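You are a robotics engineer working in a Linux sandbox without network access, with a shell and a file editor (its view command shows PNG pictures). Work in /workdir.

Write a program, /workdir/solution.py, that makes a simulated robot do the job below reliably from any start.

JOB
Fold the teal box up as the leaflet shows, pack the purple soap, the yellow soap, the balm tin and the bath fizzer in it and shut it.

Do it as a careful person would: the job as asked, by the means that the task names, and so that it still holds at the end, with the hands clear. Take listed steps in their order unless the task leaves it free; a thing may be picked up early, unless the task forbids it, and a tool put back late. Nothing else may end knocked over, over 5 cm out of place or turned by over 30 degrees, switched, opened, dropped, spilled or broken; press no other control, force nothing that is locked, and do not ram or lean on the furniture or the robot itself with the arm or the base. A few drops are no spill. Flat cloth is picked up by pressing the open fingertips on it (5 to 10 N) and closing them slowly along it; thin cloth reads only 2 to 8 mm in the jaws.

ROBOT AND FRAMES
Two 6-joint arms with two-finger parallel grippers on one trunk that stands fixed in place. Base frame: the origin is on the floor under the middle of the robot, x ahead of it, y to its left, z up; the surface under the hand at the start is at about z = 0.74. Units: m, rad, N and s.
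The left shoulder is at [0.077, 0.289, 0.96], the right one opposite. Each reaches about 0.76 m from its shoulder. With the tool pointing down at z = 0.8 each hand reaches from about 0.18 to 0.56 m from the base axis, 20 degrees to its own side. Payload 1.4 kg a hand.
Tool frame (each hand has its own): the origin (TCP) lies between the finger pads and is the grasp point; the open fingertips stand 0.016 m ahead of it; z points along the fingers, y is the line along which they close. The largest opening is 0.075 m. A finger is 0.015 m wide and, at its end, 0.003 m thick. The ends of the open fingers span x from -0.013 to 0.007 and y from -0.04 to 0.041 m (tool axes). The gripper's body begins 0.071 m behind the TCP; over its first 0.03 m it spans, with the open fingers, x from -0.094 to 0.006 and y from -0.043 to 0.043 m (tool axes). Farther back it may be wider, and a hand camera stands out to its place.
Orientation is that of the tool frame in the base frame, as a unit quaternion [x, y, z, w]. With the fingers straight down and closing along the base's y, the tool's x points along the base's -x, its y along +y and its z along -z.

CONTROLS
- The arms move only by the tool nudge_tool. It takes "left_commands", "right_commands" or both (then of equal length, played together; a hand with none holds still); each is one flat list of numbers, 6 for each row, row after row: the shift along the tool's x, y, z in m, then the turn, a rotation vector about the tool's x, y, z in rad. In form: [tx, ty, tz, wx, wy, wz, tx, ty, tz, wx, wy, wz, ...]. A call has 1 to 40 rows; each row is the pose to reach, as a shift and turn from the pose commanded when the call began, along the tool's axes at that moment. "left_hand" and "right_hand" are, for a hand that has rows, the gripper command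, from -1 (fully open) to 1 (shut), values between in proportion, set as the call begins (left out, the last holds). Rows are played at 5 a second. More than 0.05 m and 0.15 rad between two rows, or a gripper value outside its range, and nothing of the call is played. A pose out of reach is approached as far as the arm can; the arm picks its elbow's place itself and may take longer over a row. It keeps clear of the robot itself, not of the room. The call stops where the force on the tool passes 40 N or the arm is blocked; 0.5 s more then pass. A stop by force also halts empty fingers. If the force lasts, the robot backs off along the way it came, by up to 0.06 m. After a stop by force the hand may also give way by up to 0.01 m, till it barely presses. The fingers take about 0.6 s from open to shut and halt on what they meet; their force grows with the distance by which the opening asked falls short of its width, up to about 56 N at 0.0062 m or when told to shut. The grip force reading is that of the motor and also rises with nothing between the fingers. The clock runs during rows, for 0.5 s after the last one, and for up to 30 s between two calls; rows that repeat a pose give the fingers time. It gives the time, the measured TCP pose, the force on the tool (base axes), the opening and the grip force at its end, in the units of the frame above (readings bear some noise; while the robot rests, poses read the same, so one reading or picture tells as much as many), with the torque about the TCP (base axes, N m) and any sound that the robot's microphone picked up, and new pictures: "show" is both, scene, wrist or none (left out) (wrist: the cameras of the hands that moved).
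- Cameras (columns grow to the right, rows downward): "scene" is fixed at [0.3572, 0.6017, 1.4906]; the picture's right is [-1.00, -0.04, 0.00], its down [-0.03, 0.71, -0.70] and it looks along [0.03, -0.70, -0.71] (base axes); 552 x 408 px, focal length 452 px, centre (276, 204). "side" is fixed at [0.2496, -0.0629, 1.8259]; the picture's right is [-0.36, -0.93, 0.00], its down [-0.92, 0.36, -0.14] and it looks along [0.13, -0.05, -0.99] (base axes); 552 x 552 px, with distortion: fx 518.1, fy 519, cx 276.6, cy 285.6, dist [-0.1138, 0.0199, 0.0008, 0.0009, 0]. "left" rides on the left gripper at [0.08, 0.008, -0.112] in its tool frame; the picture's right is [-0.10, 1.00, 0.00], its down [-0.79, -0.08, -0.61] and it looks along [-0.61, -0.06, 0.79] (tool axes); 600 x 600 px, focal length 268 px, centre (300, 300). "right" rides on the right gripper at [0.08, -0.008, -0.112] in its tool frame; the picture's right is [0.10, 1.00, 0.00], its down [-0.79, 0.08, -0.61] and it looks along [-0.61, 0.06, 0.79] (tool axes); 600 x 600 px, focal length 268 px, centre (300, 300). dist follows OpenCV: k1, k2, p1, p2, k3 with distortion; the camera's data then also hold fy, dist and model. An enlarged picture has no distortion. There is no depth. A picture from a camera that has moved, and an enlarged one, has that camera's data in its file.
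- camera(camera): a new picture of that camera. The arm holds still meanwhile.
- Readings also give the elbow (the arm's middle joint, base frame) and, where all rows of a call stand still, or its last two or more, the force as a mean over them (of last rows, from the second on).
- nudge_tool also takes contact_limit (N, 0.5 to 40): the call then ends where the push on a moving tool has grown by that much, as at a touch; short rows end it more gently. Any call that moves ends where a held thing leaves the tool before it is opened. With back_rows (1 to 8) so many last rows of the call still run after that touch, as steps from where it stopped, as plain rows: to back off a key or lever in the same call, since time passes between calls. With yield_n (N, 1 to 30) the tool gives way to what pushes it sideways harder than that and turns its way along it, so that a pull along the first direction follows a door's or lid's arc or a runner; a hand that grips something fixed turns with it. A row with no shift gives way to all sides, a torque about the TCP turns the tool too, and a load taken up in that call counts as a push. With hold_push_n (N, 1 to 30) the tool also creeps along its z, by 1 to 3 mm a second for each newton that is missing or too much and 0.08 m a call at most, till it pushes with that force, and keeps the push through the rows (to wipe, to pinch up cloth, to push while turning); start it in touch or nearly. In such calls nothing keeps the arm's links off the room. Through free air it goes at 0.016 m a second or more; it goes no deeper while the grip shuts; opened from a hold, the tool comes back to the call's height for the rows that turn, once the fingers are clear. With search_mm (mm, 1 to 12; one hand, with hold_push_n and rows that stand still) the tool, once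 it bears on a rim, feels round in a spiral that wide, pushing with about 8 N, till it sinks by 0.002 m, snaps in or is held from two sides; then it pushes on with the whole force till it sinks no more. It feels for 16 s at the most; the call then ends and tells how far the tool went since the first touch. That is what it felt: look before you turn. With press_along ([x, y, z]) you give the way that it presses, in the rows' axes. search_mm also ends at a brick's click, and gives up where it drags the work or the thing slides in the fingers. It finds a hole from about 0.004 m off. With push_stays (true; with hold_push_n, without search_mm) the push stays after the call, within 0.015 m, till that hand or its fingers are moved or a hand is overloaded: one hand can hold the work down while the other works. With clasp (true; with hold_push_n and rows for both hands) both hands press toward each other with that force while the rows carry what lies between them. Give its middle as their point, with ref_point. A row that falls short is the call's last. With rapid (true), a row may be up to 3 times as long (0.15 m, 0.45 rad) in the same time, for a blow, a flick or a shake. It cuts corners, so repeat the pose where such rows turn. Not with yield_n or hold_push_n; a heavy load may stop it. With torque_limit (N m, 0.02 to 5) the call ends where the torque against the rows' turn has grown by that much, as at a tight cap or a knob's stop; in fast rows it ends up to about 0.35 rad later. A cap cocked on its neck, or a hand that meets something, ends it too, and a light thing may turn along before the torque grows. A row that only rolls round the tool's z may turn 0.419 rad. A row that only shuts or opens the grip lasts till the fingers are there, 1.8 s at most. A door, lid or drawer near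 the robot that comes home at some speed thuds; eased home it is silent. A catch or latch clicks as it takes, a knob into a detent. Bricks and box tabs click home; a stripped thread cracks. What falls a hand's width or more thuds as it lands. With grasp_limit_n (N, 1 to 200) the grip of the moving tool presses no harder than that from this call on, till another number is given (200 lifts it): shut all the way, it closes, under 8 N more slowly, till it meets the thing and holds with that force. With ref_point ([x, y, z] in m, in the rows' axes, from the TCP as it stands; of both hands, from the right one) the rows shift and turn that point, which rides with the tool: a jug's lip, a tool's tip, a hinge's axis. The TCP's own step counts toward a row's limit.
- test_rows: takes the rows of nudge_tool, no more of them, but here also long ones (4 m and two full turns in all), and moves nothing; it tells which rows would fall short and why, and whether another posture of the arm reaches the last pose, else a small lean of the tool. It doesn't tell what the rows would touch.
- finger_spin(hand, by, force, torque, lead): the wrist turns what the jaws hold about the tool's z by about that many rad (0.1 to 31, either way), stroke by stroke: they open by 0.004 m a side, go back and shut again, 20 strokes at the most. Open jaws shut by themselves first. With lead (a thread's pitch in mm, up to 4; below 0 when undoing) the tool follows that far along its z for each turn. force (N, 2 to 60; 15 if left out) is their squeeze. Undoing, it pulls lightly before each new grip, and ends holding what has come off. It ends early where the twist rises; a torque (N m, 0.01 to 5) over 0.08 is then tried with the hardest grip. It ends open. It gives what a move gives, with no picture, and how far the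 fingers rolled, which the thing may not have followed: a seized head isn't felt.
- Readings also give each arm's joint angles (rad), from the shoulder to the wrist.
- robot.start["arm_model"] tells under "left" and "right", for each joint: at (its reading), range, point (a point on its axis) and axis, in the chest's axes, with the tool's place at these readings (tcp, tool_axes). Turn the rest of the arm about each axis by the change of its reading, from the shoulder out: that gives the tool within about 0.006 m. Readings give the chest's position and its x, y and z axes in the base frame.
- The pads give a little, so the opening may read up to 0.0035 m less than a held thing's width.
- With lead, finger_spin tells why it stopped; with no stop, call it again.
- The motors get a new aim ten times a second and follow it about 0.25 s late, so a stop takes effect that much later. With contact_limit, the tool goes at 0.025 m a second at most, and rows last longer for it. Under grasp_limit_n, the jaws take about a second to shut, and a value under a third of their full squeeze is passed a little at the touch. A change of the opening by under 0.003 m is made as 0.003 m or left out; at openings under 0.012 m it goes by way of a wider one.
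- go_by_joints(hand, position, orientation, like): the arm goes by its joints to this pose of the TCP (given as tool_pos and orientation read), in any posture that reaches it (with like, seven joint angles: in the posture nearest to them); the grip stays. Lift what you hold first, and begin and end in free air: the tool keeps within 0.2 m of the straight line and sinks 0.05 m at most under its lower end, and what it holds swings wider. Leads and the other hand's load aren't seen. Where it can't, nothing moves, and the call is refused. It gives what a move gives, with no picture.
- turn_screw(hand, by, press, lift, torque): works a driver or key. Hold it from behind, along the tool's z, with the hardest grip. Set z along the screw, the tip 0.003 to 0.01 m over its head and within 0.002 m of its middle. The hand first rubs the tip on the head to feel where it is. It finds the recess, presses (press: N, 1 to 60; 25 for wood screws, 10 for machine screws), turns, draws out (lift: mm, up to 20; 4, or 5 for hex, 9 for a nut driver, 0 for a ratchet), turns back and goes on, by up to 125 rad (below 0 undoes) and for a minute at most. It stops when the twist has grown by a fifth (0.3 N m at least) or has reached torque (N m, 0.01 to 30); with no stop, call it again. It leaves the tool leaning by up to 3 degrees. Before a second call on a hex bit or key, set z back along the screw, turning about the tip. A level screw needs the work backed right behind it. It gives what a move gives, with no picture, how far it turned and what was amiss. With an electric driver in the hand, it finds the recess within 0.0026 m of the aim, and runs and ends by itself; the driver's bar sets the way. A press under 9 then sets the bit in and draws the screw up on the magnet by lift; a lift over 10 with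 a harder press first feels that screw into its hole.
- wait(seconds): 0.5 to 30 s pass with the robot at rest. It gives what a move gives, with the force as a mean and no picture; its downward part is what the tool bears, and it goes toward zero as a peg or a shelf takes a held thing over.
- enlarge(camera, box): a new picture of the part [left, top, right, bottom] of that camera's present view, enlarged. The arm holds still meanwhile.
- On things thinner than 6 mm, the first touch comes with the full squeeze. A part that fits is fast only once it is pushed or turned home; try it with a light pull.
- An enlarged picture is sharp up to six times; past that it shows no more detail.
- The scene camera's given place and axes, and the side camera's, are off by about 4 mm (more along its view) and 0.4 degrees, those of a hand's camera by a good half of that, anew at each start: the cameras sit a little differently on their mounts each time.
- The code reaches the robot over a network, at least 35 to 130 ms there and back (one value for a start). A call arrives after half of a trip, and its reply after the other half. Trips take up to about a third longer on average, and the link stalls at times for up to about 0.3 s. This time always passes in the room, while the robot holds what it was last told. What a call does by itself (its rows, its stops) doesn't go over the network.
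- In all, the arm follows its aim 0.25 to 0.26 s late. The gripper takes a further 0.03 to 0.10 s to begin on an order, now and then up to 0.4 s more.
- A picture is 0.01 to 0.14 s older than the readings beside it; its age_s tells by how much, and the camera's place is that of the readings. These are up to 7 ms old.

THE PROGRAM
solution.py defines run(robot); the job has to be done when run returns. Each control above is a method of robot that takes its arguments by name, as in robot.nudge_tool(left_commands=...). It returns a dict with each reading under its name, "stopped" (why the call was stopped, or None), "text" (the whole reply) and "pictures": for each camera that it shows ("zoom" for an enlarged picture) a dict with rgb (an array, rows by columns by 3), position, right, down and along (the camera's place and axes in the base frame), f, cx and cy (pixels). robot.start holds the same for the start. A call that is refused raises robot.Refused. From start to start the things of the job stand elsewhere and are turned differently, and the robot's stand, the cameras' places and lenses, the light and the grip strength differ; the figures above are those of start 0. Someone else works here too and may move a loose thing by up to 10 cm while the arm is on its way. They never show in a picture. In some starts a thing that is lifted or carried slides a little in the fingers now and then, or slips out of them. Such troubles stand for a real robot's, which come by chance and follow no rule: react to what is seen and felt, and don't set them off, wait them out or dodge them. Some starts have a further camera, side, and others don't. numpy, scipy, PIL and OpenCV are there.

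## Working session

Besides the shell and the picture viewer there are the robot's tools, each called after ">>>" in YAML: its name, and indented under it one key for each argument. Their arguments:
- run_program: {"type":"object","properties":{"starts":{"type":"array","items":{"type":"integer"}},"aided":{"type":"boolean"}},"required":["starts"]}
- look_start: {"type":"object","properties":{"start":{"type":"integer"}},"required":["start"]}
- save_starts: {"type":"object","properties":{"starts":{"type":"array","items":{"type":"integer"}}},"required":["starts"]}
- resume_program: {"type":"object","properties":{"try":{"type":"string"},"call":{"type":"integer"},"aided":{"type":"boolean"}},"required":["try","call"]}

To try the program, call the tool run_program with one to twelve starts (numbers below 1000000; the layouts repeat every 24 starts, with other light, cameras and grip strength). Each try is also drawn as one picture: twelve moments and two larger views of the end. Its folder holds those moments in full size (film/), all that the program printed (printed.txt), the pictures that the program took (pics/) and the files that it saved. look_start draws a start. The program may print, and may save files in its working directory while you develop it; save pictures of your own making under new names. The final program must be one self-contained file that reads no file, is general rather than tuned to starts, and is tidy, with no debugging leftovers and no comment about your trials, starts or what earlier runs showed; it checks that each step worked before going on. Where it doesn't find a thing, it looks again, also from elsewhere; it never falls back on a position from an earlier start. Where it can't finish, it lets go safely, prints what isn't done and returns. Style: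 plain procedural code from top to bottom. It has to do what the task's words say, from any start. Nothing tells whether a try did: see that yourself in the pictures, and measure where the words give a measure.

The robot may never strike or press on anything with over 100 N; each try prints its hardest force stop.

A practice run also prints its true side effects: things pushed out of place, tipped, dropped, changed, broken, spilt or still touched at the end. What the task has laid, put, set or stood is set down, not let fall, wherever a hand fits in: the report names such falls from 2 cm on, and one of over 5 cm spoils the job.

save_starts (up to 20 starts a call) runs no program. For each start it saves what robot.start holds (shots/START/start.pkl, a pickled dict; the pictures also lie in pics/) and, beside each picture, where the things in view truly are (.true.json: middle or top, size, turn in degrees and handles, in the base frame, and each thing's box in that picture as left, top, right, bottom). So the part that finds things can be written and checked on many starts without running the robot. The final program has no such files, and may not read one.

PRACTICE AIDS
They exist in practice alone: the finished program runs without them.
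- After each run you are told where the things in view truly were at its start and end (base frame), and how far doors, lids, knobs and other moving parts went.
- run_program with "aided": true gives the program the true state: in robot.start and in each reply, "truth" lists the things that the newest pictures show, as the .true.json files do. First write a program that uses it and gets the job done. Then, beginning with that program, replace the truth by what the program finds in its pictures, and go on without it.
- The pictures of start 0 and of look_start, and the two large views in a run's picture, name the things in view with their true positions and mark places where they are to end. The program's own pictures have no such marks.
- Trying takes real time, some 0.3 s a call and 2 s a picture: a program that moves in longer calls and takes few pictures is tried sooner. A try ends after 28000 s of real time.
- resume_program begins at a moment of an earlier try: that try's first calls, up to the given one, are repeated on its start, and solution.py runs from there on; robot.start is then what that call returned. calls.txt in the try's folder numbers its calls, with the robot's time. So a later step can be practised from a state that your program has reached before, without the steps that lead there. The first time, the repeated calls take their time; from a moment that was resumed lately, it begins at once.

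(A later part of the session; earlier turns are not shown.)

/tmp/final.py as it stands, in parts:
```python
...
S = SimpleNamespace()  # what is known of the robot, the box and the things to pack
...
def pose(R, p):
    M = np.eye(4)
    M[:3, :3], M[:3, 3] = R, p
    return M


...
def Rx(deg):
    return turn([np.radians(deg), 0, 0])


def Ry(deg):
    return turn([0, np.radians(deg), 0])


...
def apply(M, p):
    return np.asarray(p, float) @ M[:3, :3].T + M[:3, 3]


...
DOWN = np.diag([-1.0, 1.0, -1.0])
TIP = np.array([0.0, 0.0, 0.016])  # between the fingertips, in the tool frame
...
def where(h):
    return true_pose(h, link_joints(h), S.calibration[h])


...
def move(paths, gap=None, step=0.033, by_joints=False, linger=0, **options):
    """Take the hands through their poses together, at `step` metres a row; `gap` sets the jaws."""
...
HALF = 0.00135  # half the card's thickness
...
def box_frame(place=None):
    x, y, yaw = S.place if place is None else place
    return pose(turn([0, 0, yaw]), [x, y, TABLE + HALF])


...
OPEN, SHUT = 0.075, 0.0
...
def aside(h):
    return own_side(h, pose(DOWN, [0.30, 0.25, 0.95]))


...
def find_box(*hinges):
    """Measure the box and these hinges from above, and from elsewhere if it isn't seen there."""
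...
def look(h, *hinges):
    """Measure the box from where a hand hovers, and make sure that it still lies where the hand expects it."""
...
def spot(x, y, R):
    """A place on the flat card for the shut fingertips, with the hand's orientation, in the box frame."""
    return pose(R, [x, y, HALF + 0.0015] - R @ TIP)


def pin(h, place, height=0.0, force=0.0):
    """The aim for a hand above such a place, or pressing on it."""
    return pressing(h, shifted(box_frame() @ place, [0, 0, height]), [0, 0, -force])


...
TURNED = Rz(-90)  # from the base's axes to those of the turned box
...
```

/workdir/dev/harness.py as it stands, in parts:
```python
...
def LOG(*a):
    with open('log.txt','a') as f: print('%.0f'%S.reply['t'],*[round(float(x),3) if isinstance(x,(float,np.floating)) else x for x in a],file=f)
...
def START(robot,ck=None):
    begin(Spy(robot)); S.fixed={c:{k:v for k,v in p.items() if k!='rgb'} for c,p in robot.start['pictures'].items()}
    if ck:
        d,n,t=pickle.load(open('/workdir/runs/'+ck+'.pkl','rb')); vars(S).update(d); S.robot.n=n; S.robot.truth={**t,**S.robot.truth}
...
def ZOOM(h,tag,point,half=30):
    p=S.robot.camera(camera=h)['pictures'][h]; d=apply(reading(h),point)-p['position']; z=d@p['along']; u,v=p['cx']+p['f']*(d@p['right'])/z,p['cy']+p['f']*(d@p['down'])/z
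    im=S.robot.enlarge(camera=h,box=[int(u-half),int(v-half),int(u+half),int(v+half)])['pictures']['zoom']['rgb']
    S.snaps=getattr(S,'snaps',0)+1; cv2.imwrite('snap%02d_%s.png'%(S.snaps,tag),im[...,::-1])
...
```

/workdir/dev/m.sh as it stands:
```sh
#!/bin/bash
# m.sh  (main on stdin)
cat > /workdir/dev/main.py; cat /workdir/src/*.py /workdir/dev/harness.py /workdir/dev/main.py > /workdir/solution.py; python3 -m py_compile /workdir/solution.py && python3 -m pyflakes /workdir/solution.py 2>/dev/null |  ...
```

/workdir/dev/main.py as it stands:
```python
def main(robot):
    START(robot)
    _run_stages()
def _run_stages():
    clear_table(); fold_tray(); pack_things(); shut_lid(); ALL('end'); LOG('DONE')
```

```bash
cd /workdir; for s in 2 5 8 9 10 11 27; do echo "#### $s"; awk '/checkpoint crease_top/{f=1} f{print} /FAILED|checkpoint lock_front/{if(f)exit}' runs/091_start$s/log.txt | cut -c1-220; done
```

```text
#### 2
427 == checkpoint crease_top call 269
429 found [ 0.3829 -0.0602  1.6123] {'front': 14, 'top': 45, 'inner': 12}
438 up 0.05 fw=69.2 wt=66.2 iw=2.1 ls=78.5 rs=79.8 lfe=86.2 rfe=87.7 [0.0073 0.047 ] [-0.   3.5 -0.9]
441 over 0.05 fw=91.4 wt=64.5 iw=2.8 ls=80.8 rs=81.5 lfe=106.4 rfe=104.9 [-0.031   0.0539] [ 0.2  2.2 -1.6]
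445 flat 0.05 fw=91.3 wt=87.5 iw=8.4 ls=90.9 rs=90.7 lfe=110.1 rfe=108.2 [-0.0321  0.0375] [ 0.4 -1.6 -8.4]
447 eased 0.05 fw=90.8 wt=76.9 iw=5.3 ls=86.4 rs=87.1 lfe=101.0 rfe=97.1 [-0.0331  0.0468] [ 0.   0.4 -1.4]
450 bent 0.05 fw=90.3 wt=98.7 iw=33.7 ls=91.7 rs=90.6 lfe=93.2 rfe=92.6 [-0.028   0.0213] [-0.1 -1.7 -8.4]
452 down 0.05 fw=90.4 wt=98.2 iw=44.5 ls=91.6 rs=90.6 lfe=92.0 rfe=91.4 [-0.0303  0.0104] [ 0.2 -2.  -3.2]
454 pinched 0.018 fw=88.5 wt=87.4 iw=75.0 ls=88.9 rs=88.9 lfe=89.5 rfe=89.5 [-0.0173  0.0111] [ 0.3 -3.  -4.2]
463 ('seat', 10) 0.018 fw=88.9 wt=84.7 iw=78.4 ls=88.6 rs=88.6 lfe=90.1 rfe=90.1 [-0.0179  0.0104] [  0.6  -0.2 -14.5]
472 ('seat', 18) 0.017 fw=89.1 wt=81.8 iw=82.5 ls=88.5 rs=88.5 lfe=90.3 rfe=90.3 [-0.0171  0.0099] [  0.6  -0.1 -14.4]
481 ('seat', 30) 0.009 fw=90.0 wt=71.1 iw=109.1 ls=88.2 rs=88.2 lfe=89.6 rfe=89.6 [-0.0099  0.0102] [  0.5   0.4 -14.6]
481 !!FAILED lock_front [] the tabs did not click home
#### 5
454 == checkpoint crease_top call 301
456 found [ 0.3812 -0.0614  1.6022] {'front': 16, 'top': 47, 'inner': 11}
464 up 0.05 fw=72.0 wt=64.0 iw=1.9 ls=79.1 rs=79.9 lfe=85.0 rfe=89.9 [0.0058 0.0456] [-0.1  3.   0.6]
467 over 0.05 fw=92.0 wt=65.0 iw=2.9 ls=81.3 rs=81.8 lfe=106.9 rfe=105.9 [-0.0299  0.0531] [-0.2  2.2 -1.8]
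471 flat 0.05 fw=91.4 wt=87.0 iw=7.5 ls=90.3 rs=90.3 lfe=109.0 rfe=109.0 [-0.0303  0.0408] [ -0.5  -1.1 -10.4]
473 eased 0.05 fw=90.6 wt=80.8 iw=5.3 ls=88.9 rs=87.1 lfe=91.0 rfe=104.0 [-0.0313  0.0456] [-0.1  0.6 -1.2]
476 bent 0.05 fw=90.6 wt=92.6 iw=13.4 ls=89.6 rs=91.9 lfe=90.0 rfe=101.2 [-0.0291  0.0358] [ -0.9  -1.3 -15.2]
479 eased 0.05 fw=90.5 wt=77.2 iw=4.9 ls=88.6 rs=86.9 lfe=89.9 rfe=97.7 [-0.0313  0.0477] [-0.   0.6 -0.8]
482 bent 0.05 fw=90.6 wt=98.6 iw=47.6 ls=90.0 rs=91.7 lfe=90.0 rfe=92.7 [-0.0281  0.0158] [-1.  -2.2 -5.9]
483 down 0.05 fw=90.5 wt=98.3 iw=51.8 ls=90.0 rs=91.6 lfe=90.0 rfe=91.8 [-0.0304  0.0083] [-1.3 -2.4 -2.8]
486 pinched 0.009 fw=89.9 wt=69.9 iw=110.2 ls=88.1 rs=88.1 lfe=89.6 rfe=89.6 [-0.0105  0.0079] [-1.1 -2.8 -3.3]
494 ('seat', 10) 0.009 fw=90.0 wt=70.4 iw=109.7 ls=88.1 rs=88.1 lfe=89.6 rfe=89.6 [-0.0109  0.0182] [ -0.5   0.2 -17.8]
503 ('seat', 18) 0.009 fw=89.9 wt=70.7 iw=109.4 ls=88.2 rs=88.2 lfe=89.6 rfe=89.6 [-0.0108  0.0184] [ -0.6   0.3 -17.8]
512 ('seat', 30) 0.009 fw=90.0 wt=69.3 iw=110.8 ls=88.1 rs=88.1 lfe=89.6 rfe=89.6 [-0.0105  0.0183] [ -0.6   0.2 -17.7]
512 !!FAILED lock_front [] the tabs did not click home
#### 8
431 == checkpoint crease_top call 266
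433 found [ 0.3802 -0.0579  1.5937] {'front': 14, 'top': 46, 'inner': 10}
442 up 0.05 fw=75.9 wt=64.0 iw=1.9 ls=78.9 rs=79.7 lfe=86.0 rfe=90.1 [0.0034 0.0475] [0.3 2.9 0.1]
445 over 0.05 fw=92.3 wt=63.4 iw=3.7 ls=81.2 rs=81.6 lfe=106.8 rfe=106.0 [-0.029  0.054] [-0.1  2.2 -2.5]
449 flat 0.05 fw=91.4 wt=86.6 iw=8.4 ls=90.3 rs=90.4 lfe=108.9 rfe=109.0 [-0.0291  0.0416] [ -0.8  -1.1 -10.2]
452 eased 0.05 fw=90.8 wt=80.4 iw=5.6 ls=90.3 rs=87.1 lfe=94.7 rfe=104.0 [-0.0298  0.0463] [-0.2  0.9 -1.5]
455 bent 0.05 fw=90.7 wt=92.2 iw=13.9 ls=89.6 rs=91.9 lfe=92.0 rfe=101.5 [-0.0281  0.0367] [ -0.8  -1.3 -15.6]
457 eased 0.05 fw=90.6 wt=76.5 iw=4.9 ls=88.4 rs=86.7 lfe=91.2 rfe=98.0 [-0.0301  0.0488] [-0.1  0.9 -1.3]
460 bent 0.05 fw=90.6 wt=98.4 iw=45.8 ls=90.0 rs=91.7 lfe=90.0 rfe=92.7 [-0.0282  0.0166] [-0.8 -2.3 -6.2]
462 down 0.05 fw=90.6 wt=98.2 iw=48.6 ls=90.0 rs=91.6 lfe=90.0 rfe=91.8 [-0.0298  0.0109] [-1.2 -2.2 -4.1]
466 pinched 0.009 fw=89.8 wt=71.8 iw=108.4 ls=88.2 rs=88.2 lfe=89.6 rfe=89.6 [-0.0102  0.0095] [-1.  -2.6 -3.5]
477 ('seat', 10) 0.009 fw=89.7 wt=77.4 iw=103.0 ls=88.5 rs=88.5 lfe=89.6 rfe=89.6 [-0.0099  0.018 ] [ -0.8  -0.2 -17.3]
486 ('seat', 18) 0.009 fw=89.6 wt=78.7 iw=101.7 ls=88.5 rs=88.5 lfe=89.6 rfe=89.6 [-0.0102  0.0187] [ -0.7  -0.2 -17.6]
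496 ('seat', 30) 0.009 fw=89.7 wt=79.1 iw=101.3 ls=88.5 rs=88.5 lfe=89.6 rfe=89.6 [-0.0101  0.0208] [ -0.6   0.  -18.7]
496 !!FAILED lock_front [] the tabs did not click home
#### 9
445 == checkpoint crease_top call 282
447 found [ 0.3842 -0.0593  1.5974] {'front': 14, 'top': 47, 'inner': 13}
455 up 0.05 fw=70.6 wt=70.2 iw=1.9 ls=78.7 rs=80.6 lfe=84.7 rfe=86.7 [0.005 0.047] [ 0.5  3.4 -0.4]
458 over 0.05 fw=87.5 wt=69.9 iw=3.2 ls=80.3 rs=81.8 lfe=104.5 rfe=101.4 [-0.0323  0.0543] [ 0.7  2.  -1.3]
463 flat 0.05 fw=86.4 wt=93.6 iw=8.5 ls=91.8 rs=91.3 lfe=106.2 rfe=102.4 [-0.0329  0.0363] [ 0.5 -1.5 -8.1]
465 eased 0.05 fw=85.7 wt=85.0 iw=5.7 ls=87.2 rs=87.2 lfe=98.1 rfe=97.0 [-0.0338  0.0457] [ 0.2  0.5 -1.2]
468 bent 0.05 fw=86.4 wt=94.3 iw=18.8 ls=91.8 rs=91.8 lfe=95.7 rfe=95.4 [-0.0329  0.0296] [  0.6  -1.9 -12.3]
470 down 0.05 fw=88.2 wt=94.1 iw=56.7 ls=90.7 rs=91.0 lfe=89.5 rfe=89.5 [-0.0297 -0.0008] [ 0.9 -1.9 -2.3]
472 pinched 0.008 fw=90.0 wt=70.1 iw=110.1 ls=88.1 rs=88.1 lfe=89.6 rfe=89.6 [-0.009  -0.0009] [ 0.9 -2.  -2.2]
482 ('seat', 10) 0.01 fw=89.8 wt=69.7 iw=108.5 ls=88.1 rs=88.1 lfe=89.6 rfe=89.6 [-0.0112  0.0024] [  0.6  -0.7 -10.6]
488 !! heard: click, click
491 ('seat', 18) 0.009 fw=90.2 wt=79.8 iw=100.7 ls=88.6 rs=88.6 lfe=89.7 rfe=89.7 [-0.0103  0.0125] [  1.3   0.3 -15.9]
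501 pressed 0.0 fw=89.6 wt=90.3 iw=88.8 ls=89.1 rs=89.1 lfe=89.5 rfe=89.5 [-0.0087  0.0372] [  1.7   0.3 -21. ]
508 found [ 0.3793 -0.0606  1.5893] {'front': 89}
508 == checkpoint lock_front call 329
#### 10
413 == checkpoint crease_top call 265
414 found [ 0.3791 -0.0569  1.5808] {'front': 16, 'top': 47, 'inner': 13}
423 up 0.05 fw=70.5 wt=68.8 iw=1.9 ls=78.9 rs=79.7 lfe=84.9 rfe=89.8 [0.0074 0.0466] [-0.1  3.5 -0.7]
426 over 0.05 fw=90.9 wt=67.4 iw=2.4 ls=81.2 rs=81.7 lfe=107.1 rfe=106.0 [-0.0297  0.0541] [-0.   2.1 -1.6]
430 flat 0.05 fw=91.4 wt=88.5 iw=8.3 ls=91.4 rs=91.4 lfe=110.5 rfe=110.1 [-0.0309  0.04  ] [ 0.  -1.7 -9.8]
432 eased 0.05 fw=90.5 wt=81.8 iw=4.9 ls=87.5 rs=87.5 lfe=101.7 rfe=99.2 [-0.0317  0.046 ] [ 0.1  0.3 -1.3]
435 bent 0.05 fw=90.8 wt=99.2 iw=34.3 ls=91.8 rs=91.8 lfe=93.7 rfe=93.7 [-0.0276  0.0267] [ -0.1  -1.9 -11.4]
437 down 0.05 fw=88.2 wt=96.9 iw=51.7 ls=91.3 rs=91.2 lfe=89.5 rfe=89.5 [-0.0302  0.0033] [-0.1 -3.4  2.1]
440 pinched 0.008 fw=89.9 wt=71.1 iw=109.1 ls=88.2 rs=88.2 lfe=89.6 rfe=89.6 [-0.0055  0.0053] [ 0.1 -2.7  0.2]
448 ('seat', 10) 0.009 fw=89.9 wt=70.5 iw=109.6 ls=88.2 rs=88.2 lfe=89.6 rfe=89.6 [-0.0065  0.018 ] [  0.2  -0.5 -18.5]
457 ('seat', 18) 0.009 fw=89.9 wt=70.1 iw=109.9 ls=88.1 rs=88.1 lfe=89.6 rfe=89.6 [-0.007   0.0187] [  0.1  -0.4 -18.7]
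466 ('seat', 30) 0.009 fw=90.0 wt=69.5 iw=110.5 ls=88.1 rs=88.1 lfe=89.6 rfe=89.6 [-0.0061  0.0185] [  0.1  -0.3 -18.7]
466 !!FAILED lock_front [] the tabs did not click home
#### 11
460 == checkpoint crease_top call 291
462 found [ 0.3808 -0.0556  1.5961] {'front': 14, 'top': 46, 'inner': 11}
471 up 0.05 fw=68.7 wt=72.0 iw=2.3 ls=78.5 rs=80.0 lfe=85.8 rfe=88.6 [0.005  0.0479] [ 0.1  3.3 -0.8]
474 over 0.05 fw=87.4 wt=71.2 iw=2.9 ls=80.6 rs=81.4 lfe=105.0 rfe=103.1 [-0.0304  0.054 ] [ 0.1  2.  -2.1]
478 flat 0.05 fw=89.2 wt=91.1 iw=8.0 ls=91.8 rs=91.6 lfe=110.0 rfe=108.1 [-0.0322  0.0381] [ 0.5 -1.5 -9. ]
481 eased 0.05 fw=88.5 wt=81.9 iw=5.5 ls=87.0 rs=86.9 lfe=100.3 rfe=101.2 [-0.0332  0.0466] [-0.   0.2 -1.4]
484 bent 0.05 fw=88.3 wt=94.3 iw=16.1 ls=91.8 rs=91.8 lfe=97.1 rfe=97.7 [-0.0316  0.0323] [  0.4  -1.9 -13.5]
486 eased 0.05 fw=86.9 wt=79.6 iw=7.6 ls=87.0 rs=86.7 lfe=92.5 rfe=93.7 [-0.0328  0.0482] [ 0.2  0.5 -0.9]
489 bent 0.05 fw=88.2 wt=97.7 iw=48.8 ls=90.4 rs=90.5 lfe=89.5 rfe=89.5 [-0.0273  0.0129] [-0.3 -2.3 -4.6]
491 down 0.05 fw=88.0 wt=97.2 iw=43.5 ls=90.3 rs=90.5 lfe=89.5 rfe=89.5 [-0.0303  0.015 ] [ 0.3 -1.8 -4.9]
494 pinched 0.018 fw=88.9 wt=89.1 iw=71.8 ls=89.0 rs=89.0 lfe=89.6 rfe=89.7 [-0.0176  0.0152] [ 0.5 -2.6 -5.4]
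503 ('seat', 10) 0.017 fw=88.8 wt=85.1 iw=77.9 ls=88.7 rs=88.7 lfe=89.5 rfe=89.5 [-0.0181  0.0134] [  0.6  -0.3 -16.1]
511 ('seat', 18) 0.017 fw=88.9 wt=83.3 iw=80.6 ls=88.6 rs=88.6 lfe=89.6 rfe=89.6 [-0.0175  0.0133] [  0.5  -0.1 -16.1]
521 ('seat', 30) 0.009 fw=90.0 wt=71.0 iw=109.2 ls=88.2 rs=88.2 lfe=89.6 rfe=89.6 [-0.0105  0.0135] [  0.5   0.3 -16.3]
521 !!FAILED lock_front [] the tabs did not click home
#### 27
469 == checkpoint crease_top call 291
472 found [ 0.3793 -0.0587  1.5932] {'front': 14, 'top': 49, 'inner': 7}
480 up 0.05 fw=70.7 wt=65.2 iw=2.1 ls=78.7 rs=80.2 lfe=85.3 rfe=87.6 [0.0063 0.0471] [ 0.1  3.4 -0.5]
484 over 0.05 fw=92.2 wt=64.1 iw=3.3 ls=81.1 rs=82.0 lfe=107.2 rfe=105.3 [-0.029   0.0534] [ 0.4  2.6 -2. ]
488 flat 0.05 fw=91.4 wt=87.0 iw=8.2 ls=90.5 rs=90.3 lfe=109.0 rfe=107.5 [-0.0296  0.0405] [ -0.3  -1.1 -10.1]
490 eased 0.05 fw=90.8 wt=79.8 iw=5.5 ls=87.1 rs=88.7 lfe=101.3 rfe=96.3 [-0.0308  0.0463] [-0.2  0.7 -1.4]
493 bent 0.05 fw=90.8 wt=98.9 iw=37.8 ls=91.7 rs=90.6 lfe=93.5 rfe=93.1 [-0.0272  0.0288] [ -0.7  -1.5 -12. ]
495 down 0.05 fw=88.0 wt=96.7 iw=47.0 ls=90.8 rs=90.2 lfe=89.5 rfe=89.5 [-0.0331  0.0043] [-0.4 -3.6  1. ]
498 pinched 0.009 fw=89.9 wt=71.1 iw=109.1 ls=88.2 rs=88.2 lfe=89.6 rfe=89.6 [-0.0063  0.0059] [-0.5 -2.6 -0.6]
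508 ('seat', 10) 0.01 fw=89.8 wt=69.6 iw=108.8 ls=88.1 rs=88.1 lfe=89.6 rfe=89.6 [-0.0074  0.0152] [ -0.3  -0.4 -16.8]
515 !! heard: click, click
518 ('seat', 18) 0.009 fw=89.6 wt=80.3 iw=100.2 ls=88.5 rs=88.5 lfe=89.6 rfe=89.6 [-0.0061  0.0145] [ -0.4  -0.2 -16.5]
530 pressed 0.0 fw=89.4 wt=85.2 iw=93.8 ls=88.8 rs=88.8 lfe=89.5 rfe=89.5 [-0.002   0.0407] [ -0.4  -0.1 -22.4]
536 found [ 0.3747 -0.0617  1.5831] {'front': 90}
536 == checkpoint lock_front call 338
```

```bash
cd /workdir; for s in 5 8 10 11 2; do echo "#### $s"; awk '/FAILED lock_front/{f++} f>=1{print; n++} n>16{exit}' runs/091_start$s/log.txt | cut -c1-200; done; grep -n "lock_front\|def seat\|pinch" dev/d_fold_iron.bak | head; sed -n '/def seat_front/,/def press_front/p' dev/d_fold_iron.bak
```

```text
#### 5
512 !!FAILED lock_front [] the tabs did not click home
517 found [ 0.3687 -0.0907  1.6094] {'front': 49, 'top': 53, 'inner': 40}
517 drag right [ 0.2737 -0.0944  0.776 ] 38.885
528 gripped 0.003
537 found [ 0.3751 -0.0551  1.5871] {'front': 53, 'top': 40, 'inner': 67}
545 up 0.05 fw=53.9 wt=51.9 iw=56.1 ls=81.1 rs=80.0 lfe=84.9 rfe=91.0 [-0.0077  0.0507] [0.2 0.2 0.1]
548 over 0.05 fw=51.8 wt=52.4 iw=58.6 ls=81.1 rs=80.0 lfe=84.9 rfe=90.6 [-0.0275  0.0508] [ 0.1 -0.1  0.6]
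552 flat 0.05 fw=50.4 wt=52.5 iw=58.7 ls=81.1 rs=80.0 lfe=84.9 rfe=90.6 [-0.0181  0.0188] [-0.1 -0.1 -0.2]
554 down 0.05 fw=54.3 wt=52.1 iw=58.7 ls=81.1 rs=80.0 lfe=86.7 rfe=90.6 [-0.0298  0.0154] [ 0.3  1.9 -1.7]
556 pinched 0.042 fw=58.6 wt=29.2 iw=80.7 ls=81.1 rs=80.0 lfe=84.9 rfe=90.6 [-0.0244  0.0147] [ 0.1  2.  -1.2]
564 ('seat', 10) 0.037 fw=39.5 wt=50.1 iw=64.7 ls=81.1 rs=79.9 lfe=78.3 rfe=90.3 [-0.0078 -0.0004] [-1.5  1.6 -9.4]
567 !!STOP 386 stopped in row 3 (right hand): the held thing left the tool; the commanded pose is now the measured one []
568 !!FAILED lock_front [] a move was cut short
574 found [ 0.377  -0.0404  1.5921] {'front': 49, 'top': 42, 'inner': 15}
582 up 0.05 fw=51.7 wt=34.9 iw=29.6 ls=78.0 rs=79.1 lfe=84.6 rfe=87.5 [-0.0083  0.0496] [0.2 0.  0.7]
585 over 0.05 fw=51.8 wt=42.3 iw=38.2 ls=78.0 rs=79.1 lfe=84.6 rfe=87.5 [-0.0286  0.0539] [-0.   0.3 -1. ]
589 flat 0.05 fw=27.6 wt=43.8 iw=42.6 ls=78.1 rs=79.1 lfe=84.6 rfe=87.5 [-0.0165  0.0184] [-0.   0.2 -0.7]
#### 8
496 !!FAILED lock_front [] the tabs did not click home
496 !!STOP 311 stopped in row 1 (right hand): the force on the tool passed its limit at 137 N (the readings are from after the stop); the commanded pose is now the measured one []
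504 found [ 0.3751 -0.0566  1.5839] {'front': 88, 'top': 49, 'inner': 24}
513 up 0.05 fw=89.4 wt=79.3 iw=99.6 ls=88.5 rs=88.5 lfe=89.5 rfe=89.5 [-0.0093  0.0506] [0.1 0.  0.5]
516 over 0.05 fw=89.4 wt=79.4 iw=99.5 ls=88.5 rs=88.5 lfe=89.5 rfe=89.5 [-0.0287  0.0512] [-0.  -0.4  0.7]
520 flat 0.05 fw=89.4 wt=79.4 iw=99.5 ls=88.5 rs=88.5 lfe=89.5 rfe=89.5 [-0.0172  0.0181] [ 0.1  0.  -0.2]
523 down 0.05 fw=89.4 wt=79.4 iw=99.5 ls=88.5 rs=88.5 lfe=89.5 rfe=89.5 [-0.0342  0.0137] [-0.  -0.3 -0.2]
523 !! heard: click, click
526 pinched 0.009 fw=89.8 wt=80.4 iw=100.1 ls=88.6 rs=88.6 lfe=89.6 rfe=89.6 [-0.012   0.0121] [-0.1  0.   0.7]
535 ('seat', 10) 0.009 fw=90.0 wt=80.5 iw=100.0 ls=88.6 rs=88.6 lfe=89.7 rfe=89.8 [-0.0105  0.012 ] [ -0.5  -0.3 -14.6]
545 pressed 0.0 fw=89.6 wt=90.2 iw=88.9 ls=89.1 rs=89.1 lfe=89.6 rfe=89.6 [-0.0067  0.0427] [ -0.9  -0.  -22.8]
552 found [ 0.3742 -0.0563  1.5844] {'front': 88}
552 == checkpoint lock_front call 353
554 found [ 0.3742 -0.0561  1.5845] {}
565 gripped yellow soap [ 0.3763 -0.3702 -0.0102] 0 179 181 0.042
571 down yellow soap 0.042 [ 0.3292 -0.075   0.7564] [ 0.6 -0.4 -0.2]
575 lies yellow soap 0.002
#### 10
466 !!FAILED lock_front [] the tabs did not click home
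472 found [ 0.3669 -0.0897  1.5961] {'front': 49, 'top': 53, 'inner': 40}
472 drag right [ 0.2718 -0.0921  0.776 ] 38.892
483 gripped 0.003
492 found [ 0.3747 -0.0547  1.5628] {'front': 52, 'top': 40, 'inner': 70}
500 up 0.049 fw=82.9 wt=50.6 iw=54.8 ls=82.3 rs=85.0 lfe=88.2 rfe=107.1 [0.0009 0.0475] [-0.1  1.8 -0.1]
503 over 0.05 fw=61.8 wt=51.2 iw=58.1 ls=80.7 rs=80.1 lfe=95.6 rfe=98.2 [-0.0257  0.0518] [-0.   0.5 -0.6]
506 flat 0.05 fw=79.4 wt=51.2 iw=62.3 ls=91.5 rs=92.4 lfe=118.4 rfe=122.1 [-0.0373  0.0383] [ 0.3 -3.  -8.5]
508 eased 0.05 fw=62.0 wt=52.1 iw=61.1 ls=84.2 rs=83.6 lfe=91.8 rfe=97.7 [-0.0341  0.0438] [ 0.5 -0.2  0.1]
511 bent 0.05 fw=49.2 wt=52.0 iw=61.0 ls=82.0 rs=79.8 lfe=83.4 rfe=90.2 [-0.0117  0.0013] [-0.  -0.3  0.9]
514 down 0.05 fw=53.7 wt=51.5 iw=60.1 ls=81.9 rs=79.8 lfe=85.1 rfe=92.0 [-0.0276  0.0175] [ 0.3  1.6 -1.5]
516 pinched 0.041 fw=56.2 wt=32.7 iw=78.2 ls=80.7 rs=79.8 lfe=84.9 rfe=90.4 [-0.0206  0.0164] [ 0.2  2.2 -1.2]
524 ('seat', 10) 0.031 fw=43.7 wt=45.8 iw=52.7 ls=80.5 rs=79.8 lfe=80.4 rfe=90.4 [-0.0029  0.0013] [ -0.7   0.8 -10.4]
526 !!STOP 349 stopped in row 2 (right hand): the held thing left the tool; the commanded pose is now the measured one []
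527 !!FAILED lock_front [] a move was cut short
533 found [ 0.3798 -0.0622  1.5464] {'front': 37, 'top': 58, 'inner': 31}
541 up 0.05 fw=47.7 wt=46.2 iw=49.9 ls=79.4 rs=79.6 lfe=82.8 rfe=90.1 [-0.0074  0.0496] [0.1 0.1 0.5]
#### 11
521 !!FAILED lock_front [] the tabs did not click home
521 !!STOP 336 stopped in row 1 (right hand): the force on the tool passed its limit at 65 N (the readings are from after the stop); the commanded pose is now the measured one []
529 found [ 0.378  -0.0634  1.5917] {'front': 52, 'top': 44, 'inner': 42}
538 up 0.05 fw=78.6 wt=51.4 iw=53.1 ls=82.2 rs=82.8 lfe=87.3 rfe=98.8 [-0.0018  0.0472] [0.1 1.3 0.3]
540 over 0.05 fw=51.9 wt=52.1 iw=54.6 ls=80.6 rs=80.1 lfe=86.5 rfe=89.3 [-0.0264  0.053 ] [-0.1  0.3 -1.1]
544 flat 0.05 fw=51.9 wt=52.1 iw=54.6 ls=80.6 rs=80.1 lfe=86.5 rfe=89.3 [-0.0187  0.0189] [ 0.1 -0.1 -0.3]
547 down 0.05 fw=56.8 wt=52.1 iw=54.6 ls=80.6 rs=80.1 lfe=86.5 rfe=89.3 [-0.0312  0.0145] [ 0.5  1.4 -1.6]
550 pinched 0.002 fw=90.3 wt=-2.6 iw=8.3 ls=80.4 rs=80.1 lfe=89.8 rfe=89.8 [-0.0072  0.0152] [ 0.6  1.4 -1.8]
550 !!FAILED lock_front [] the inner wall is not between the fingers
556 found [ 0.372  -0.0363  1.6029] {'front': 46, 'top': 46, 'inner': 6}
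565 up 0.05 fw=88.5 wt=19.8 iw=29.1 ls=80.2 rs=79.9 lfe=89.5 rfe=89.6 [-0.      0.0446] [-0.2  1.6  1.7]
568 over 0.05 fw=81.4 wt=39.6 iw=50.4 ls=80.2 rs=79.9 lfe=87.6 rfe=89.3 [-0.0307  0.0536] [ 0.1  0.9 -1. ]
572 flat 0.05 fw=85.8 wt=55.3 iw=80.2 ls=86.2 rs=86.2 lfe=89.0 rfe=89.0 [-0.0284  0.0273] [-0.1 -1.5 -4. ]
574 down 0.05 fw=87.0 wt=60.2 iw=82.9 ls=86.4 rs=86.4 lfe=89.2 rfe=89.2 [-0.0325  0.0105] [ 0.3 -1.8 -1.7]
577 pinched 0.008 fw=90.4 wt=65.4 iw=114.4 ls=87.9 rs=87.9 lfe=89.8 rfe=89.8 [-0.0075  0.0054] [-0.1 -1.2  0.7]
588 ('seat', 10) 0.009 fw=90.3 wt=64.3 iw=115.4 ls=87.9 rs=87.9 lfe=89.8 rfe=89.8 [-0.0087  0.0094] [  0.3  -0.5 -14. ]
597 ('seat', 18) 0.009 fw=90.5 wt=61.9 iw=117.7 ls=87.8 rs=87.8 lfe=89.9 rfe=89.9 [-0.0092  0.0119] [  0.6  -0.2 -15.3]
#### 2
481 !!FAILED lock_front [] the tabs did not click home
481 !!STOP 310 None ["far as the arm can: row 1 (row 1: the arm can't take that pose from this posture; short by 0.0 m and 0.07 rad)"]
490 found [ 0.3682 -0.0552  1.6096] {'front': 53, 'top': 41, 'inner': 44}
499 up 0.05 fw=52.1 wt=52.8 iw=56.4 ls=80.5 rs=79.8 lfe=86.7 rfe=88.3 [-0.0073  0.0499] [-0.1  0.2  0.5]
502 over 0.05 fw=51.7 wt=52.8 iw=56.4 ls=80.5 rs=79.8 lfe=86.7 rfe=88.3 [-0.0299  0.0514] [ 0.  -0.3  0.6]
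506 flat 0.05 fw=51.7 wt=52.8 iw=56.4 ls=80.5 rs=79.8 lfe=86.7 rfe=88.3 [-0.019   0.0182] [ 0.3 -0.2  0. ]
509 down 0.05 fw=56.3 wt=52.5 iw=56.4 ls=80.5 rs=79.8 lfe=86.8 rfe=88.8 [-0.0293  0.0158] [ 0.6  2.2 -2.3]
511 pinched 0.042 fw=59.1 wt=29.0 iw=79.2 ls=80.5 rs=79.8 lfe=86.8 rfe=88.3 [-0.0227  0.0158] [ 0.4  2.8 -2.5]
519 ('seat', 10) 0.035 fw=36.7 wt=52.7 iw=61.0 ls=80.5 rs=79.8 lfe=86.8 rfe=79.8 [-0.0051 -0.0023] [-0.6  1.6 -8.7]
522 !!STOP 342 stopped in row 3 (right hand): the held thing left the tool; the commanded pose is now the measured one []
524 !!FAILED lock_front [] a move was cut short
531 found [ 0.3746 -0.062   1.5748] {'front': 37, 'top': 59, 'inner': 34}
540 up 0.05 fw=47.8 wt=47.2 iw=49.9 ls=80.3 rs=78.8 lfe=86.5 rfe=81.6 [-0.0089  0.0508] [-0.1 -0.   0.3]
543 over 0.05 fw=50.3 wt=52.9 iw=55.7 ls=80.3 rs=78.8 lfe=86.5 rfe=82.7 [-0.0277  0.0511] [ 0.2  0.3 -0.5]
547 flat 0.05 fw=63.4 wt=52.8 iw=60.3 ls=83.9 rs=83.7 lfe=99.5 rfe=102.2 [-0.0386  0.0434] [  1.1  -2.3 -10.9]
549 eased 0.05 fw=61.9 wt=53.0 iw=60.5 ls=83.9 rs=83.6 lfe=97.4 rfe=100.1 [-0.0388  0.0463] [ 0.3 -0.9 -0.8]
552 bent 0.05 fw=58.1 wt=55.9 iw=66.7 ls=90.1 rs=90.2 lfe=93.9 rfe=97.2 [-0.0351  0.0378] [  1.2  -1.9 -16. ]
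235:def seat_front():
238:    TELL('pinched')
257:def lock_front():
def seat_front():
    """Pinch the inner wall upright, slide its tabs into their slots and press it home from above."""
    move({}, {'right': SHUT}, linger=5, grasp_limit_n=50)
    TELL('pinched')
    move({}, {'right': SHUT}, linger=2, grasp_limit_n=10)
    middle, low = in_hinge('right', hinge('front'))
    for n in (10, 15, 19):
        move({'right': front(0, (middle, low), force=(0, -n))}, step=0.006, linger=1)
        TELL(('seat', n, S.reply['right_finger_force']))
    middle = in_hinge('right', hinge('front'))[0]
    move({'right': front(0, (middle, low))}, step=0.012)
    move({}, {'right': 0.022}, linger=1, grasp_limit_n=200)
    move({'right': front(0, (middle, 0.056))}, step=0.02)
    TELL('free')
    move({}, {'right': SHUT}, linger=2)
    settle({'right': front(0, (middle - 0.001, 0.054))})
    move({'right': [front(0, (middle - 0.001, 0.044), force=(0, -n)) for n in (0, 8, 16, 24)]}, step=0.008, linger=2)
    TELL('pressed')
    move({'right': [front(0, (middle - 0.001, 0.047)), front(0, (middle, 0.1))],
          'left': [pin('left', BEHIND_FRONT), pin('left', BEHIND_FRONT, 0.09)]}, step=0.02)


def lock_front():
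    place_box(TURNED_PLACE, 0.025, 'front', 'top', 'inner')
    S.clicks = 0
    roll_front()
    seat_front()
    if not S.clicks:
        S.folds.update(front=55, top=50, inner=50)
        raise Failed('the tabs did not click home')
    S.folds.update({name: 90 for h in HANDS for name in ('front', 'top', 'inner', h + ' side', h + ' front ear')})
    find_box('front')
    if S.folds['front'] < 78:
        raise Failed('the front wall does not stay up')
```

```bash
cd /workdir; sed -n 268,330p runs/091_start5/calls.txt | cut -c1-160; cat dev/geo.py
```

```text
268 405.6 s nudge_tool
269 408.1 s wait
270 408.1 s camera
271 409.9 s nudge_tool
272 412.5 s nudge_tool
273 414.5 s nudge_tool
274 415.5 s nudge_tool
275 419.4 s nudge_tool
276 419.5 s camera
277 419.6 s camera
278 420.9 s nudge_tool
279 421.0 s camera
280 421.1 s camera
281 423.7 s nudge_tool
282 425.3 s nudge_tool
283 427.4 s nudge_tool
284 429.2 s nudge_tool
285 430.2 s nudge_tool
286 431.7 s nudge_tool
287 431.8 s camera
288 437.0 s nudge_tool
289 437.0 s camera
290 439.0 s nudge_tool
291 443.5 s wait
292 443.6 s camera
293 448.0 s nudge_tool
294 449.5 s nudge_tool
295 451.5 s nudge_tool
296 453.7 s nudge_tool
297 453.7 s camera
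298 453.8 s camera
299 454.5 s camera
300 454.6 s camera
301 454.6 s camera
302 455.6 s nudge_tool
303 455.7 s camera
304 456.0 s camera
305 458.8 s nudge_tool
306 461.7 s nudge_tool
307 464.1 s nudge_tool
308 464.1 s camera
309 465.1 s nudge_tool
310 466.1 s nudge_tool
311 467.1 s nudge_tool
312 467.1 s camera
313 471.1 s nudge_tool
314 471.2 s camera
315 473.1 s nudge_tool
316 473.2 s camera
317 476.0 s nudge_tool
318 476.0 s camera
319 478.6 s nudge_tool
320 478.7 s camera
321 481.5 s nudge_tool
322 481.5 s camera
323 482.5 s nudge_tool
324 483.3 s nudge_tool
325 483.3 s camera
326 485.5 s nudge_tool
327 485.6 s camera
328 486.8 s nudge_tool
329 487.7 s nudge_tool
330 488.9 s nudge_tool
import sys, pickle, glob
exec(''.join(open(f).read() for f in sorted(glob.glob('/workdir/src/*.py'))))
np.set_printoptions(precision=4, suppress=True, linewidth=200)
from scipy.spatial.distance import cdist
def LOG(*a): pass
def nominal(place):
    S.calibration={h:np.zeros(15) for h in HANDS}; S.place=np.array(place); S.folds={n:0.0 for n in PANELS}
def seg(a,b,r,n=6): return [(*(np.array(a)+t*(np.array(b)-np.array(a))),r) for t in np.linspace(0,1,n)]
_HB={}
def hand_balls(M,gap=0.0):
    if gap not in _HB:
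        L=[]
        for y in (-0.038,0,0.038):
            for z in (-0.076,-0.1): L+=seg((-0.089,y,z),(0.001,y,z),0.006,5)
        L+=seg((-0.044,0,-0.125),(-0.044,0,-0.2),0.034,4)
        L+=seg((0,0,-0.1),(0.08,0,-0.118),0.008,5)+[(0.085,0,-0.118,0.018)]
        for s in (1,-1):
            L+=seg((0.004,s*(gap/2+0.001),0.014),(0.002,s*(gap/2+0.022),-0.066),0.003,7)+seg((-0.003,s*(gap/2+0.001),0.014),(-0.088,s*(gap/2+0.022),-0.066),0.003,9)
            L+=seg((0.002,s*(gap/2+0.022),-0.066),(-0.088,s*(gap/2+0.022),-0.066),0.004,5)
        _HB[gap]=np.array(L)
    L=_HB[gap].copy(); L[:,:3]=apply(M,L[:,:3]); return L
def body_clear(h,M,gap=0.0):
    b=balls(h,M,gap)[15:]; d=np.maximum(0,np.c_[b[:,0]-0.14,np.abs(b[:,2]-0.89)-0.03]); return (np.linalg.norm(d,axis=1)-b[:,3]).min()
def balls(h,M,gap=0.0):
    q=ik(h,M); s=SIGN[h]; A=turn([0,0,-s*q[0]]); o=np.array([0.06,0.3*s,0.96])
    a=[q[1],q[1]+q[2]-BEND,q[1]+q[2]+q[3]]; d=[A@[np.sin(t),0,np.cos(t)] for t in a]
    p0=o+A@[0.02,0,0]; p1=p0+UPPER*d[0]; p2=p1+FORE*d[1]; p3=p2+WRIST*d[2]
    fwd=A@[-np.cos(a[2]),0,np.sin(a[2])]; lat=A@[0,1,0]
    L=seg(p0,p1,0.04)+seg(p1,p2,0.035,9)+seg(p2-0.02*lat,p2+0.02*lat,0.036,3)+seg(p3,p3+0.075*fwd,0.034,4)+seg(p2,p3+0.04*fwd,0.025,4)
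    return np.r_[np.array(L),hand_balls(M,gap)]
def clearance(ML,MR,gl=0.0,gr=0.0):
    a,b=balls('left',ML,gl),balls('right',MR,gr); D=cdist(a[:,:3],b[:,:3])-a[:,3:]-b[:,3]
    return D.min()
def wall_clear(M,gap=0.0,names=('front','inner','left side','right side','left back ear','right back ear')):
    P=panel_poses(S.place,S.folds); pts=np.concatenate([apply(P[n],PANELS[n].rim) for n in names]); b=hand_balls(M,gap)
    return (cdist(pts,b[:,:3])-b[:,3]).min()
def tray():
    S.folds.update({'front':90,'top':90,'inner':90,**{h+e:90 for h in HANDS for e in (' side',' front ear',' back ear')}})
```

```bash
cd /workdir; sed -n 1,75p src/b_see.py; ls runs/091_start5 runs/091_start5/pics | head -60
```

```text
# ---------------------------------------------------------------- the box as a model
# Box frame: origin in the middle of the base, on the card's middle plane; x toward the lid, y to the left.

HALF = 0.00135  # half the card's thickness


def mirrored(points):
    return points + [(x, -y) for x, y in points[::-1]]


def panel(parent, point, axis, corners):
    """A panel of the flat blank (given in mm) with points along the edges of both its faces."""
    p = np.array(corners) / 1000
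    if np.sum(p[:, 0] * np.roll(p[:, 1], -1) - p[:, 1] * np.roll(p[:, 0], -1)) < 0:
        p = p[::-1]
    rim, along = [], []
    for a, b in zip(p, np.roll(p, -1, 0)):
        length = np.linalg.norm(b - a)
        count = max(1, round(length / 0.005))
        for z in (HALF, -HALF):
            rim += [[*(a + (b - a) * (i + 0.5) / count), z] for i in range(count)]
            along += [[*((b - a) / length), 0]] * count
    grid = np.mgrid[-0.17:0.3:0.014, -0.133:0.135:0.014].reshape(2, -1).T
    face = [[*g, 0] for g in grid if cv2.pointPolygonTest(np.float32(p * 1000), tuple(g * 1000), False) > 0]
    return SimpleNamespace(parent=parent, point=np.array([*point, 0]) / 1000, axis=np.array([*axis, 0.0]),
                           corners=p, rim=np.array(rim), along=np.array(along), face=np.array(face).reshape(-1, 3))


def blank():
    panels = {
        'base': panel(None, (0, 0), (1, 0), mirrored([(-76.5, 91.5), (76.5, 91.5)])),
        'front': panel('base', (-76.5, 0), (0, 1), mirrored([(-119.5, 92.5), (-76.5, 92.5)])),
        'top': panel('front', (-119.5, 0), (0, 1), mirrored([(-126.5, 92.5), (-119.5, 92.5)])),
        'inner': panel('top', (-126.5, 0), (0, 1), mirrored(
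            [(-167.5, 33), (-170.3, 33), (-170.3, 67), (-167.5, 67), (-167.5, 85.5), (-126.5, 88.5)])),
        'back': panel('base', (76.5, 0), (0, -1), mirrored([(76.5, 91.5), (120.5, 91.5)])),
        'lid': panel('back', (120.5, 0), (0, -1), mirrored([(120.5, 88), (263.5, 88)])),
        'tuck': panel('lid', (263.5, 0), (0, -1), mirrored([(263.5, 82), (298.6, 70.5)]))}
    wall = [(-74.4, 91.5), (74.4, 91.5), (74.4, 134.4), (-74.4, 134.4)]
    ear = [(73.3, 95), (124, 95), (124, 123), (105, 132.8), (73.3, 132.8)]
    wing = [(126.5, 88), (127.5, 94), (132, 101), (142.5, 109), (164, 122), (243.6, 122), (257, 88)]
    for h, s in SIGN.items():
        panels[h + ' side'] = panel('base', (0, 91.5 * s), (s, 0), [(x, s * y) for x, y in wall])
        panels[h + ' front ear'] = panel(h + ' side', (-73.3, 0), (0, 1), [(-x, s * y) for x, y in ear])
        panels[h + ' back ear'] = panel(h + ' side', (73.3, 0), (0, -1), [(x, s * y) for x, y in ear])
        panels[h + ' wing'] = panel('lid', (0, 88 * s), (s, 0), [(x, s * y) for x, y in wing])
    return panels


PANELS = blank()


def box_frame(place=None):
    x, y, yaw = S.place if place is None else place
    return pose(turn([0, 0, yaw]), [x, y, TABLE + HALF])


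def panel_poses(place, folds):
    poses = {'base': box_frame(place)}
    for name, p in PANELS.items():
        if p.parent:
            R = turn(p.axis * np.radians(folds.get(name, 0)))
            poses[name] = poses[p.parent] @ pose(R, p.point - R @ p.point)
    return poses


# ---------------------------------------------------------------- pictures

GRIPPER = np.s_[380:, 105:525]  # the part of a hand camera's picture that shows the gripper's body


def make_view(h, picture):
    """A hand camera's picture, colour-balanced on the card and sorted into card, background and the rest."""
runs/091_start5:
calls.txt
ck_cleared.pkl
ck_crease_front.pkl
ck_crease_side.pkl
ck_crease_top.pkl
ck_fold_ears.pkl
ck_fold_side.pkl
film
film.png
log.txt
pics
printed.txt
solution.py

runs/091_start5/pics:
000_left.json
000_left.png
000_right.json
000_right.png
000_scene.json
000_scene.png
000_side.json
000_side.png
002_left.json
002_left.png
003_right.json
003_right.png
005_left.json
005_left.png
006_right.json
006_right.png
008_left.json
008_left.png
010_right.json
010_right.png
012_left.json
012_left.png
013_right.json
013_right.png
016_left.json
016_left.png
017_right.json
017_right.png
019_left.json
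019_left.png
020_right.json
020_right.png
023_left.json
023_left.png
024_right.json
024_right.png
026_left.json
026_left.png
027_right.json
027_right.png
030_left.json
030_left.png
031_right.json
031_right.png
```

```bash
cd /workdir; dev/m.sh <<'EOF'
def main(robot):
    START(robot,'091_start5/ck_crease_top')
    move({'left': pin('left', spot(-0.05,0.05,TURNED@Rx(-10)@DOWN), 0.02), 'right': aside('right')}, by_joints=True, linger=2)
    look('left')
    p=S.robot.camera(camera='left')['pictures']['left']
    pts=[apply(np.linalg.inv(where('left'))@box_frame(), q) for q in ([-0.0695,0.05,HALF],[-0.0695,0.067,HALF],[-0.0695,0.033,HALF])]
    for q in pts: ZOOM('left','slot',q,40)
    LOG(p['position'], S.place)
    LOG(S.robot.fresh)
EOF
```

```text
(no output)
```

>>> resume_program:
  try: "091_start5"
  call: 301
  aided: true

```text
start 5: the program ran to its end; ended at 458 s after 2 calls; force stops 0; side effects: gift box left front ear is still touched; picture: runs/092_start5/film.png
truly, at the start (base frame, m): teal box middle [0.311, 0.036, 0.741], turned -113.0 degrees; purple soap middle [0.261, 0.307, 0.751], turned -16.0 degrees; teal box inside top [0.313, 0.036, 0.743], turned -113.0 degrees; yellow soap middle [0.245, -0.38, 0.751], turned 60.0 degrees; balm tin middle [0.509, 0.145, 0.75], turned 39.0 degrees; bath fizzer middle [0.232, -0.254, 0.752], turned 128.0 degrees; teal box right lid wing middle [0.449, -0.135, 0.741], turned to 0.0 degrees (shut 90.0, open 0.0); teal box right back ear middle [0.357, -0.106, 0.741], turned to 0.0 degrees (shut 90.0, open 0.0); teal box front wall middle [0.221, 0.075, 0.741], turned to -0.0 degrees (shut 90.0, open 0.0); teal box wall top middle [0.198, 0.085, 0.741], turned to -0.0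 degrees (shut 90.0, open 0.0); teal box right side middle [0.267, -0.068, 0.741], turned to 0.0 degrees (shut 90.0, open 0.0); teal box inner wall middle [0.176, 0.095, 0.741], turned to 0.0 degrees (shut 90.0, open 0.0); teal box left front ear middle [0.264, 0.18, 0.741], turned to -0.0 degrees (shut 90.0, open 0.0); teal box left side middle [0.356, 0.14, 0.741], turned to 0.0 degrees (shut 90.0, open 0.0); teal box lid middle [0.487, -0.039, 0.741], turned to 0.0 degrees (shut 90.0, open 0.0); teal box back wall middle [0.402, -0.002, 0.741], turned to -0.0 degrees (shut 90.0, open 0.0)
truly, at the end (base frame, m): teal box middle [0.368, -0.066, 0.742], turned 0.0 degrees; purple soap middle [0.302, 0.438, 0.751], turned 0.0 degrees; teal box inside top [0.368, -0.064, 0.743], turned 0.0 degrees; yellow soap middle [0.245, -0.38, 0.751], turned 60.0 degrees; balm tin middle [0.392, 0.434, 0.75], turned 150.0 degrees; bath fizzer middle [0.378, -0.372, 0.752], turned 49.0 degrees; teal box left front ear middle [0.301, -0.149, 0.764], turned to 70.4 degrees (shut 90.0, open 0.0); teal box front wall middle [0.369, -0.164, 0.747], turned to 13.8 degrees (shut 90.0, open 0.0); teal box left side middle [0.276, -0.066, 0.763], turned to 87.0 degrees (shut 90.0, open 0.0); teal box wall top middle [0.369, -0.186, 0.755], turned to 53.0 degrees (shut 90.0, open 0.0); teal box inner wall middle [0.369, -0.195, 0.778], turned to 1.4 degrees (shut 90.0, open 0.0); teal box right front ear middle [0.437, -0.139, 0.767], turned to 89.9 degrees (shut 90.0, open 0.0); teal box left back ear middle [0.299, 0.011, 0.764], turned to 80.5 degrees (shut 90.0, open 0.0); teal box right side middle [0.463, -0.066, 0.763], turned to 79.9 degrees (shut 90.0, open 0.0); teal box back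 wall middle [0.368, 0.032, 0.742], turned to -0.2 degrees (shut 90.0, open 0.0); teal box right back ear middle [0.439, 0.01, 0.767], turned to 85.1 degrees (shut 90.0, open 0.0)
truly, parts that move: teal box right lid wing turns from 90 (shut) to 0 (open) degrees: 0 at the start, 0 to 0 on the way, 0 at the end; teal box right back ear turns from 90 (shut) to 0 (open) degrees: 0 at the start, -1.4 to 149.4 on the way, 85.1 at the end; teal box front wall turns from 90 (shut) to 0 (open) degrees: -0 at the start, -0 to 50.8 on the way, 13.8 at the end; teal box wall top turns from 90 (shut) to 0 (open) degrees: -0 at the start, -0 to 93.8 on the way, 53 at the end; teal box right side turns from 90 (shut) to 0 (open) degrees: 0 at the start, 0 to 135 on the way, 79.9 at the end; teal box inner wall turns from 90 (shut) to 0 (open) degrees: 0 at the start, 0 to 10.8 on the way, 1.4 at the end; teal box left front ear turns from 90 (shut) to 0 (open) degrees: -0 at the start, -4.7 to 147.1 on the way, 70.4 at the end; teal box left side turns from 90 (shut) to 0 (open) degrees: 0 at the start, 0 to 136.6 on the way, 87 at the end
```

```bash
cd /workdir; cat runs/092_start5/log.txt; ls runs/092_start5 runs/092_start5/pics
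```

```text
458 !!LOOK False 0 [33] call 303
458 Traceback (most recent call last):
  File "solution.py", line 1563, in run
    try: main(robot)
         ~~~~^^^^^^^
  File "solution.py", line 1596, in main
    look('left')
    ~~~~^^^^^^^^
  File "solution.py", line 752, in look
    raise Failed('the box was lost from sight')
<run_path>.Failed: the box was lost from sight

runs/092_start5:
calls.txt
film
film.png
log.txt
look303.pkl
pics
printed.txt
solution.py

runs/092_start5/pics:
343_scene.json
343_scene.png
345_left.json
345_left.png
```

```bash
cd /workdir; dev/m.sh <<'EOF'
def main(robot):
    START(robot,'091_start5/ck_cleared')
    find_box()
    B=box_frame()
    P=apply(B,[-0.0695,0.05,HALF])
    for h in ('left',):
        move({'right':aside('right')},by_joints=True)
        R=Ry(-20)@DOWN
        move({h: pose(R,P+[0.06,0,0.02]-R@TIP)}, {h:OPEN}, by_joints=True, linger=2)
        for q in ([-0.0695,0.05,HALF],[-0.0695,0.067,HALF],[-0.169,0.05,HALF]):
            try: ZOOM('left','slot',apply(np.linalg.inv(where('left'))@B,q),50)
            except Exception as e: LOG(e)
        p=S.robot.camera(camera='left')['pictures']['left']
        LOG(p['position'], S.place, P, S.robot.fresh.get('box'))
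EOF
```

```text
(no output)
```

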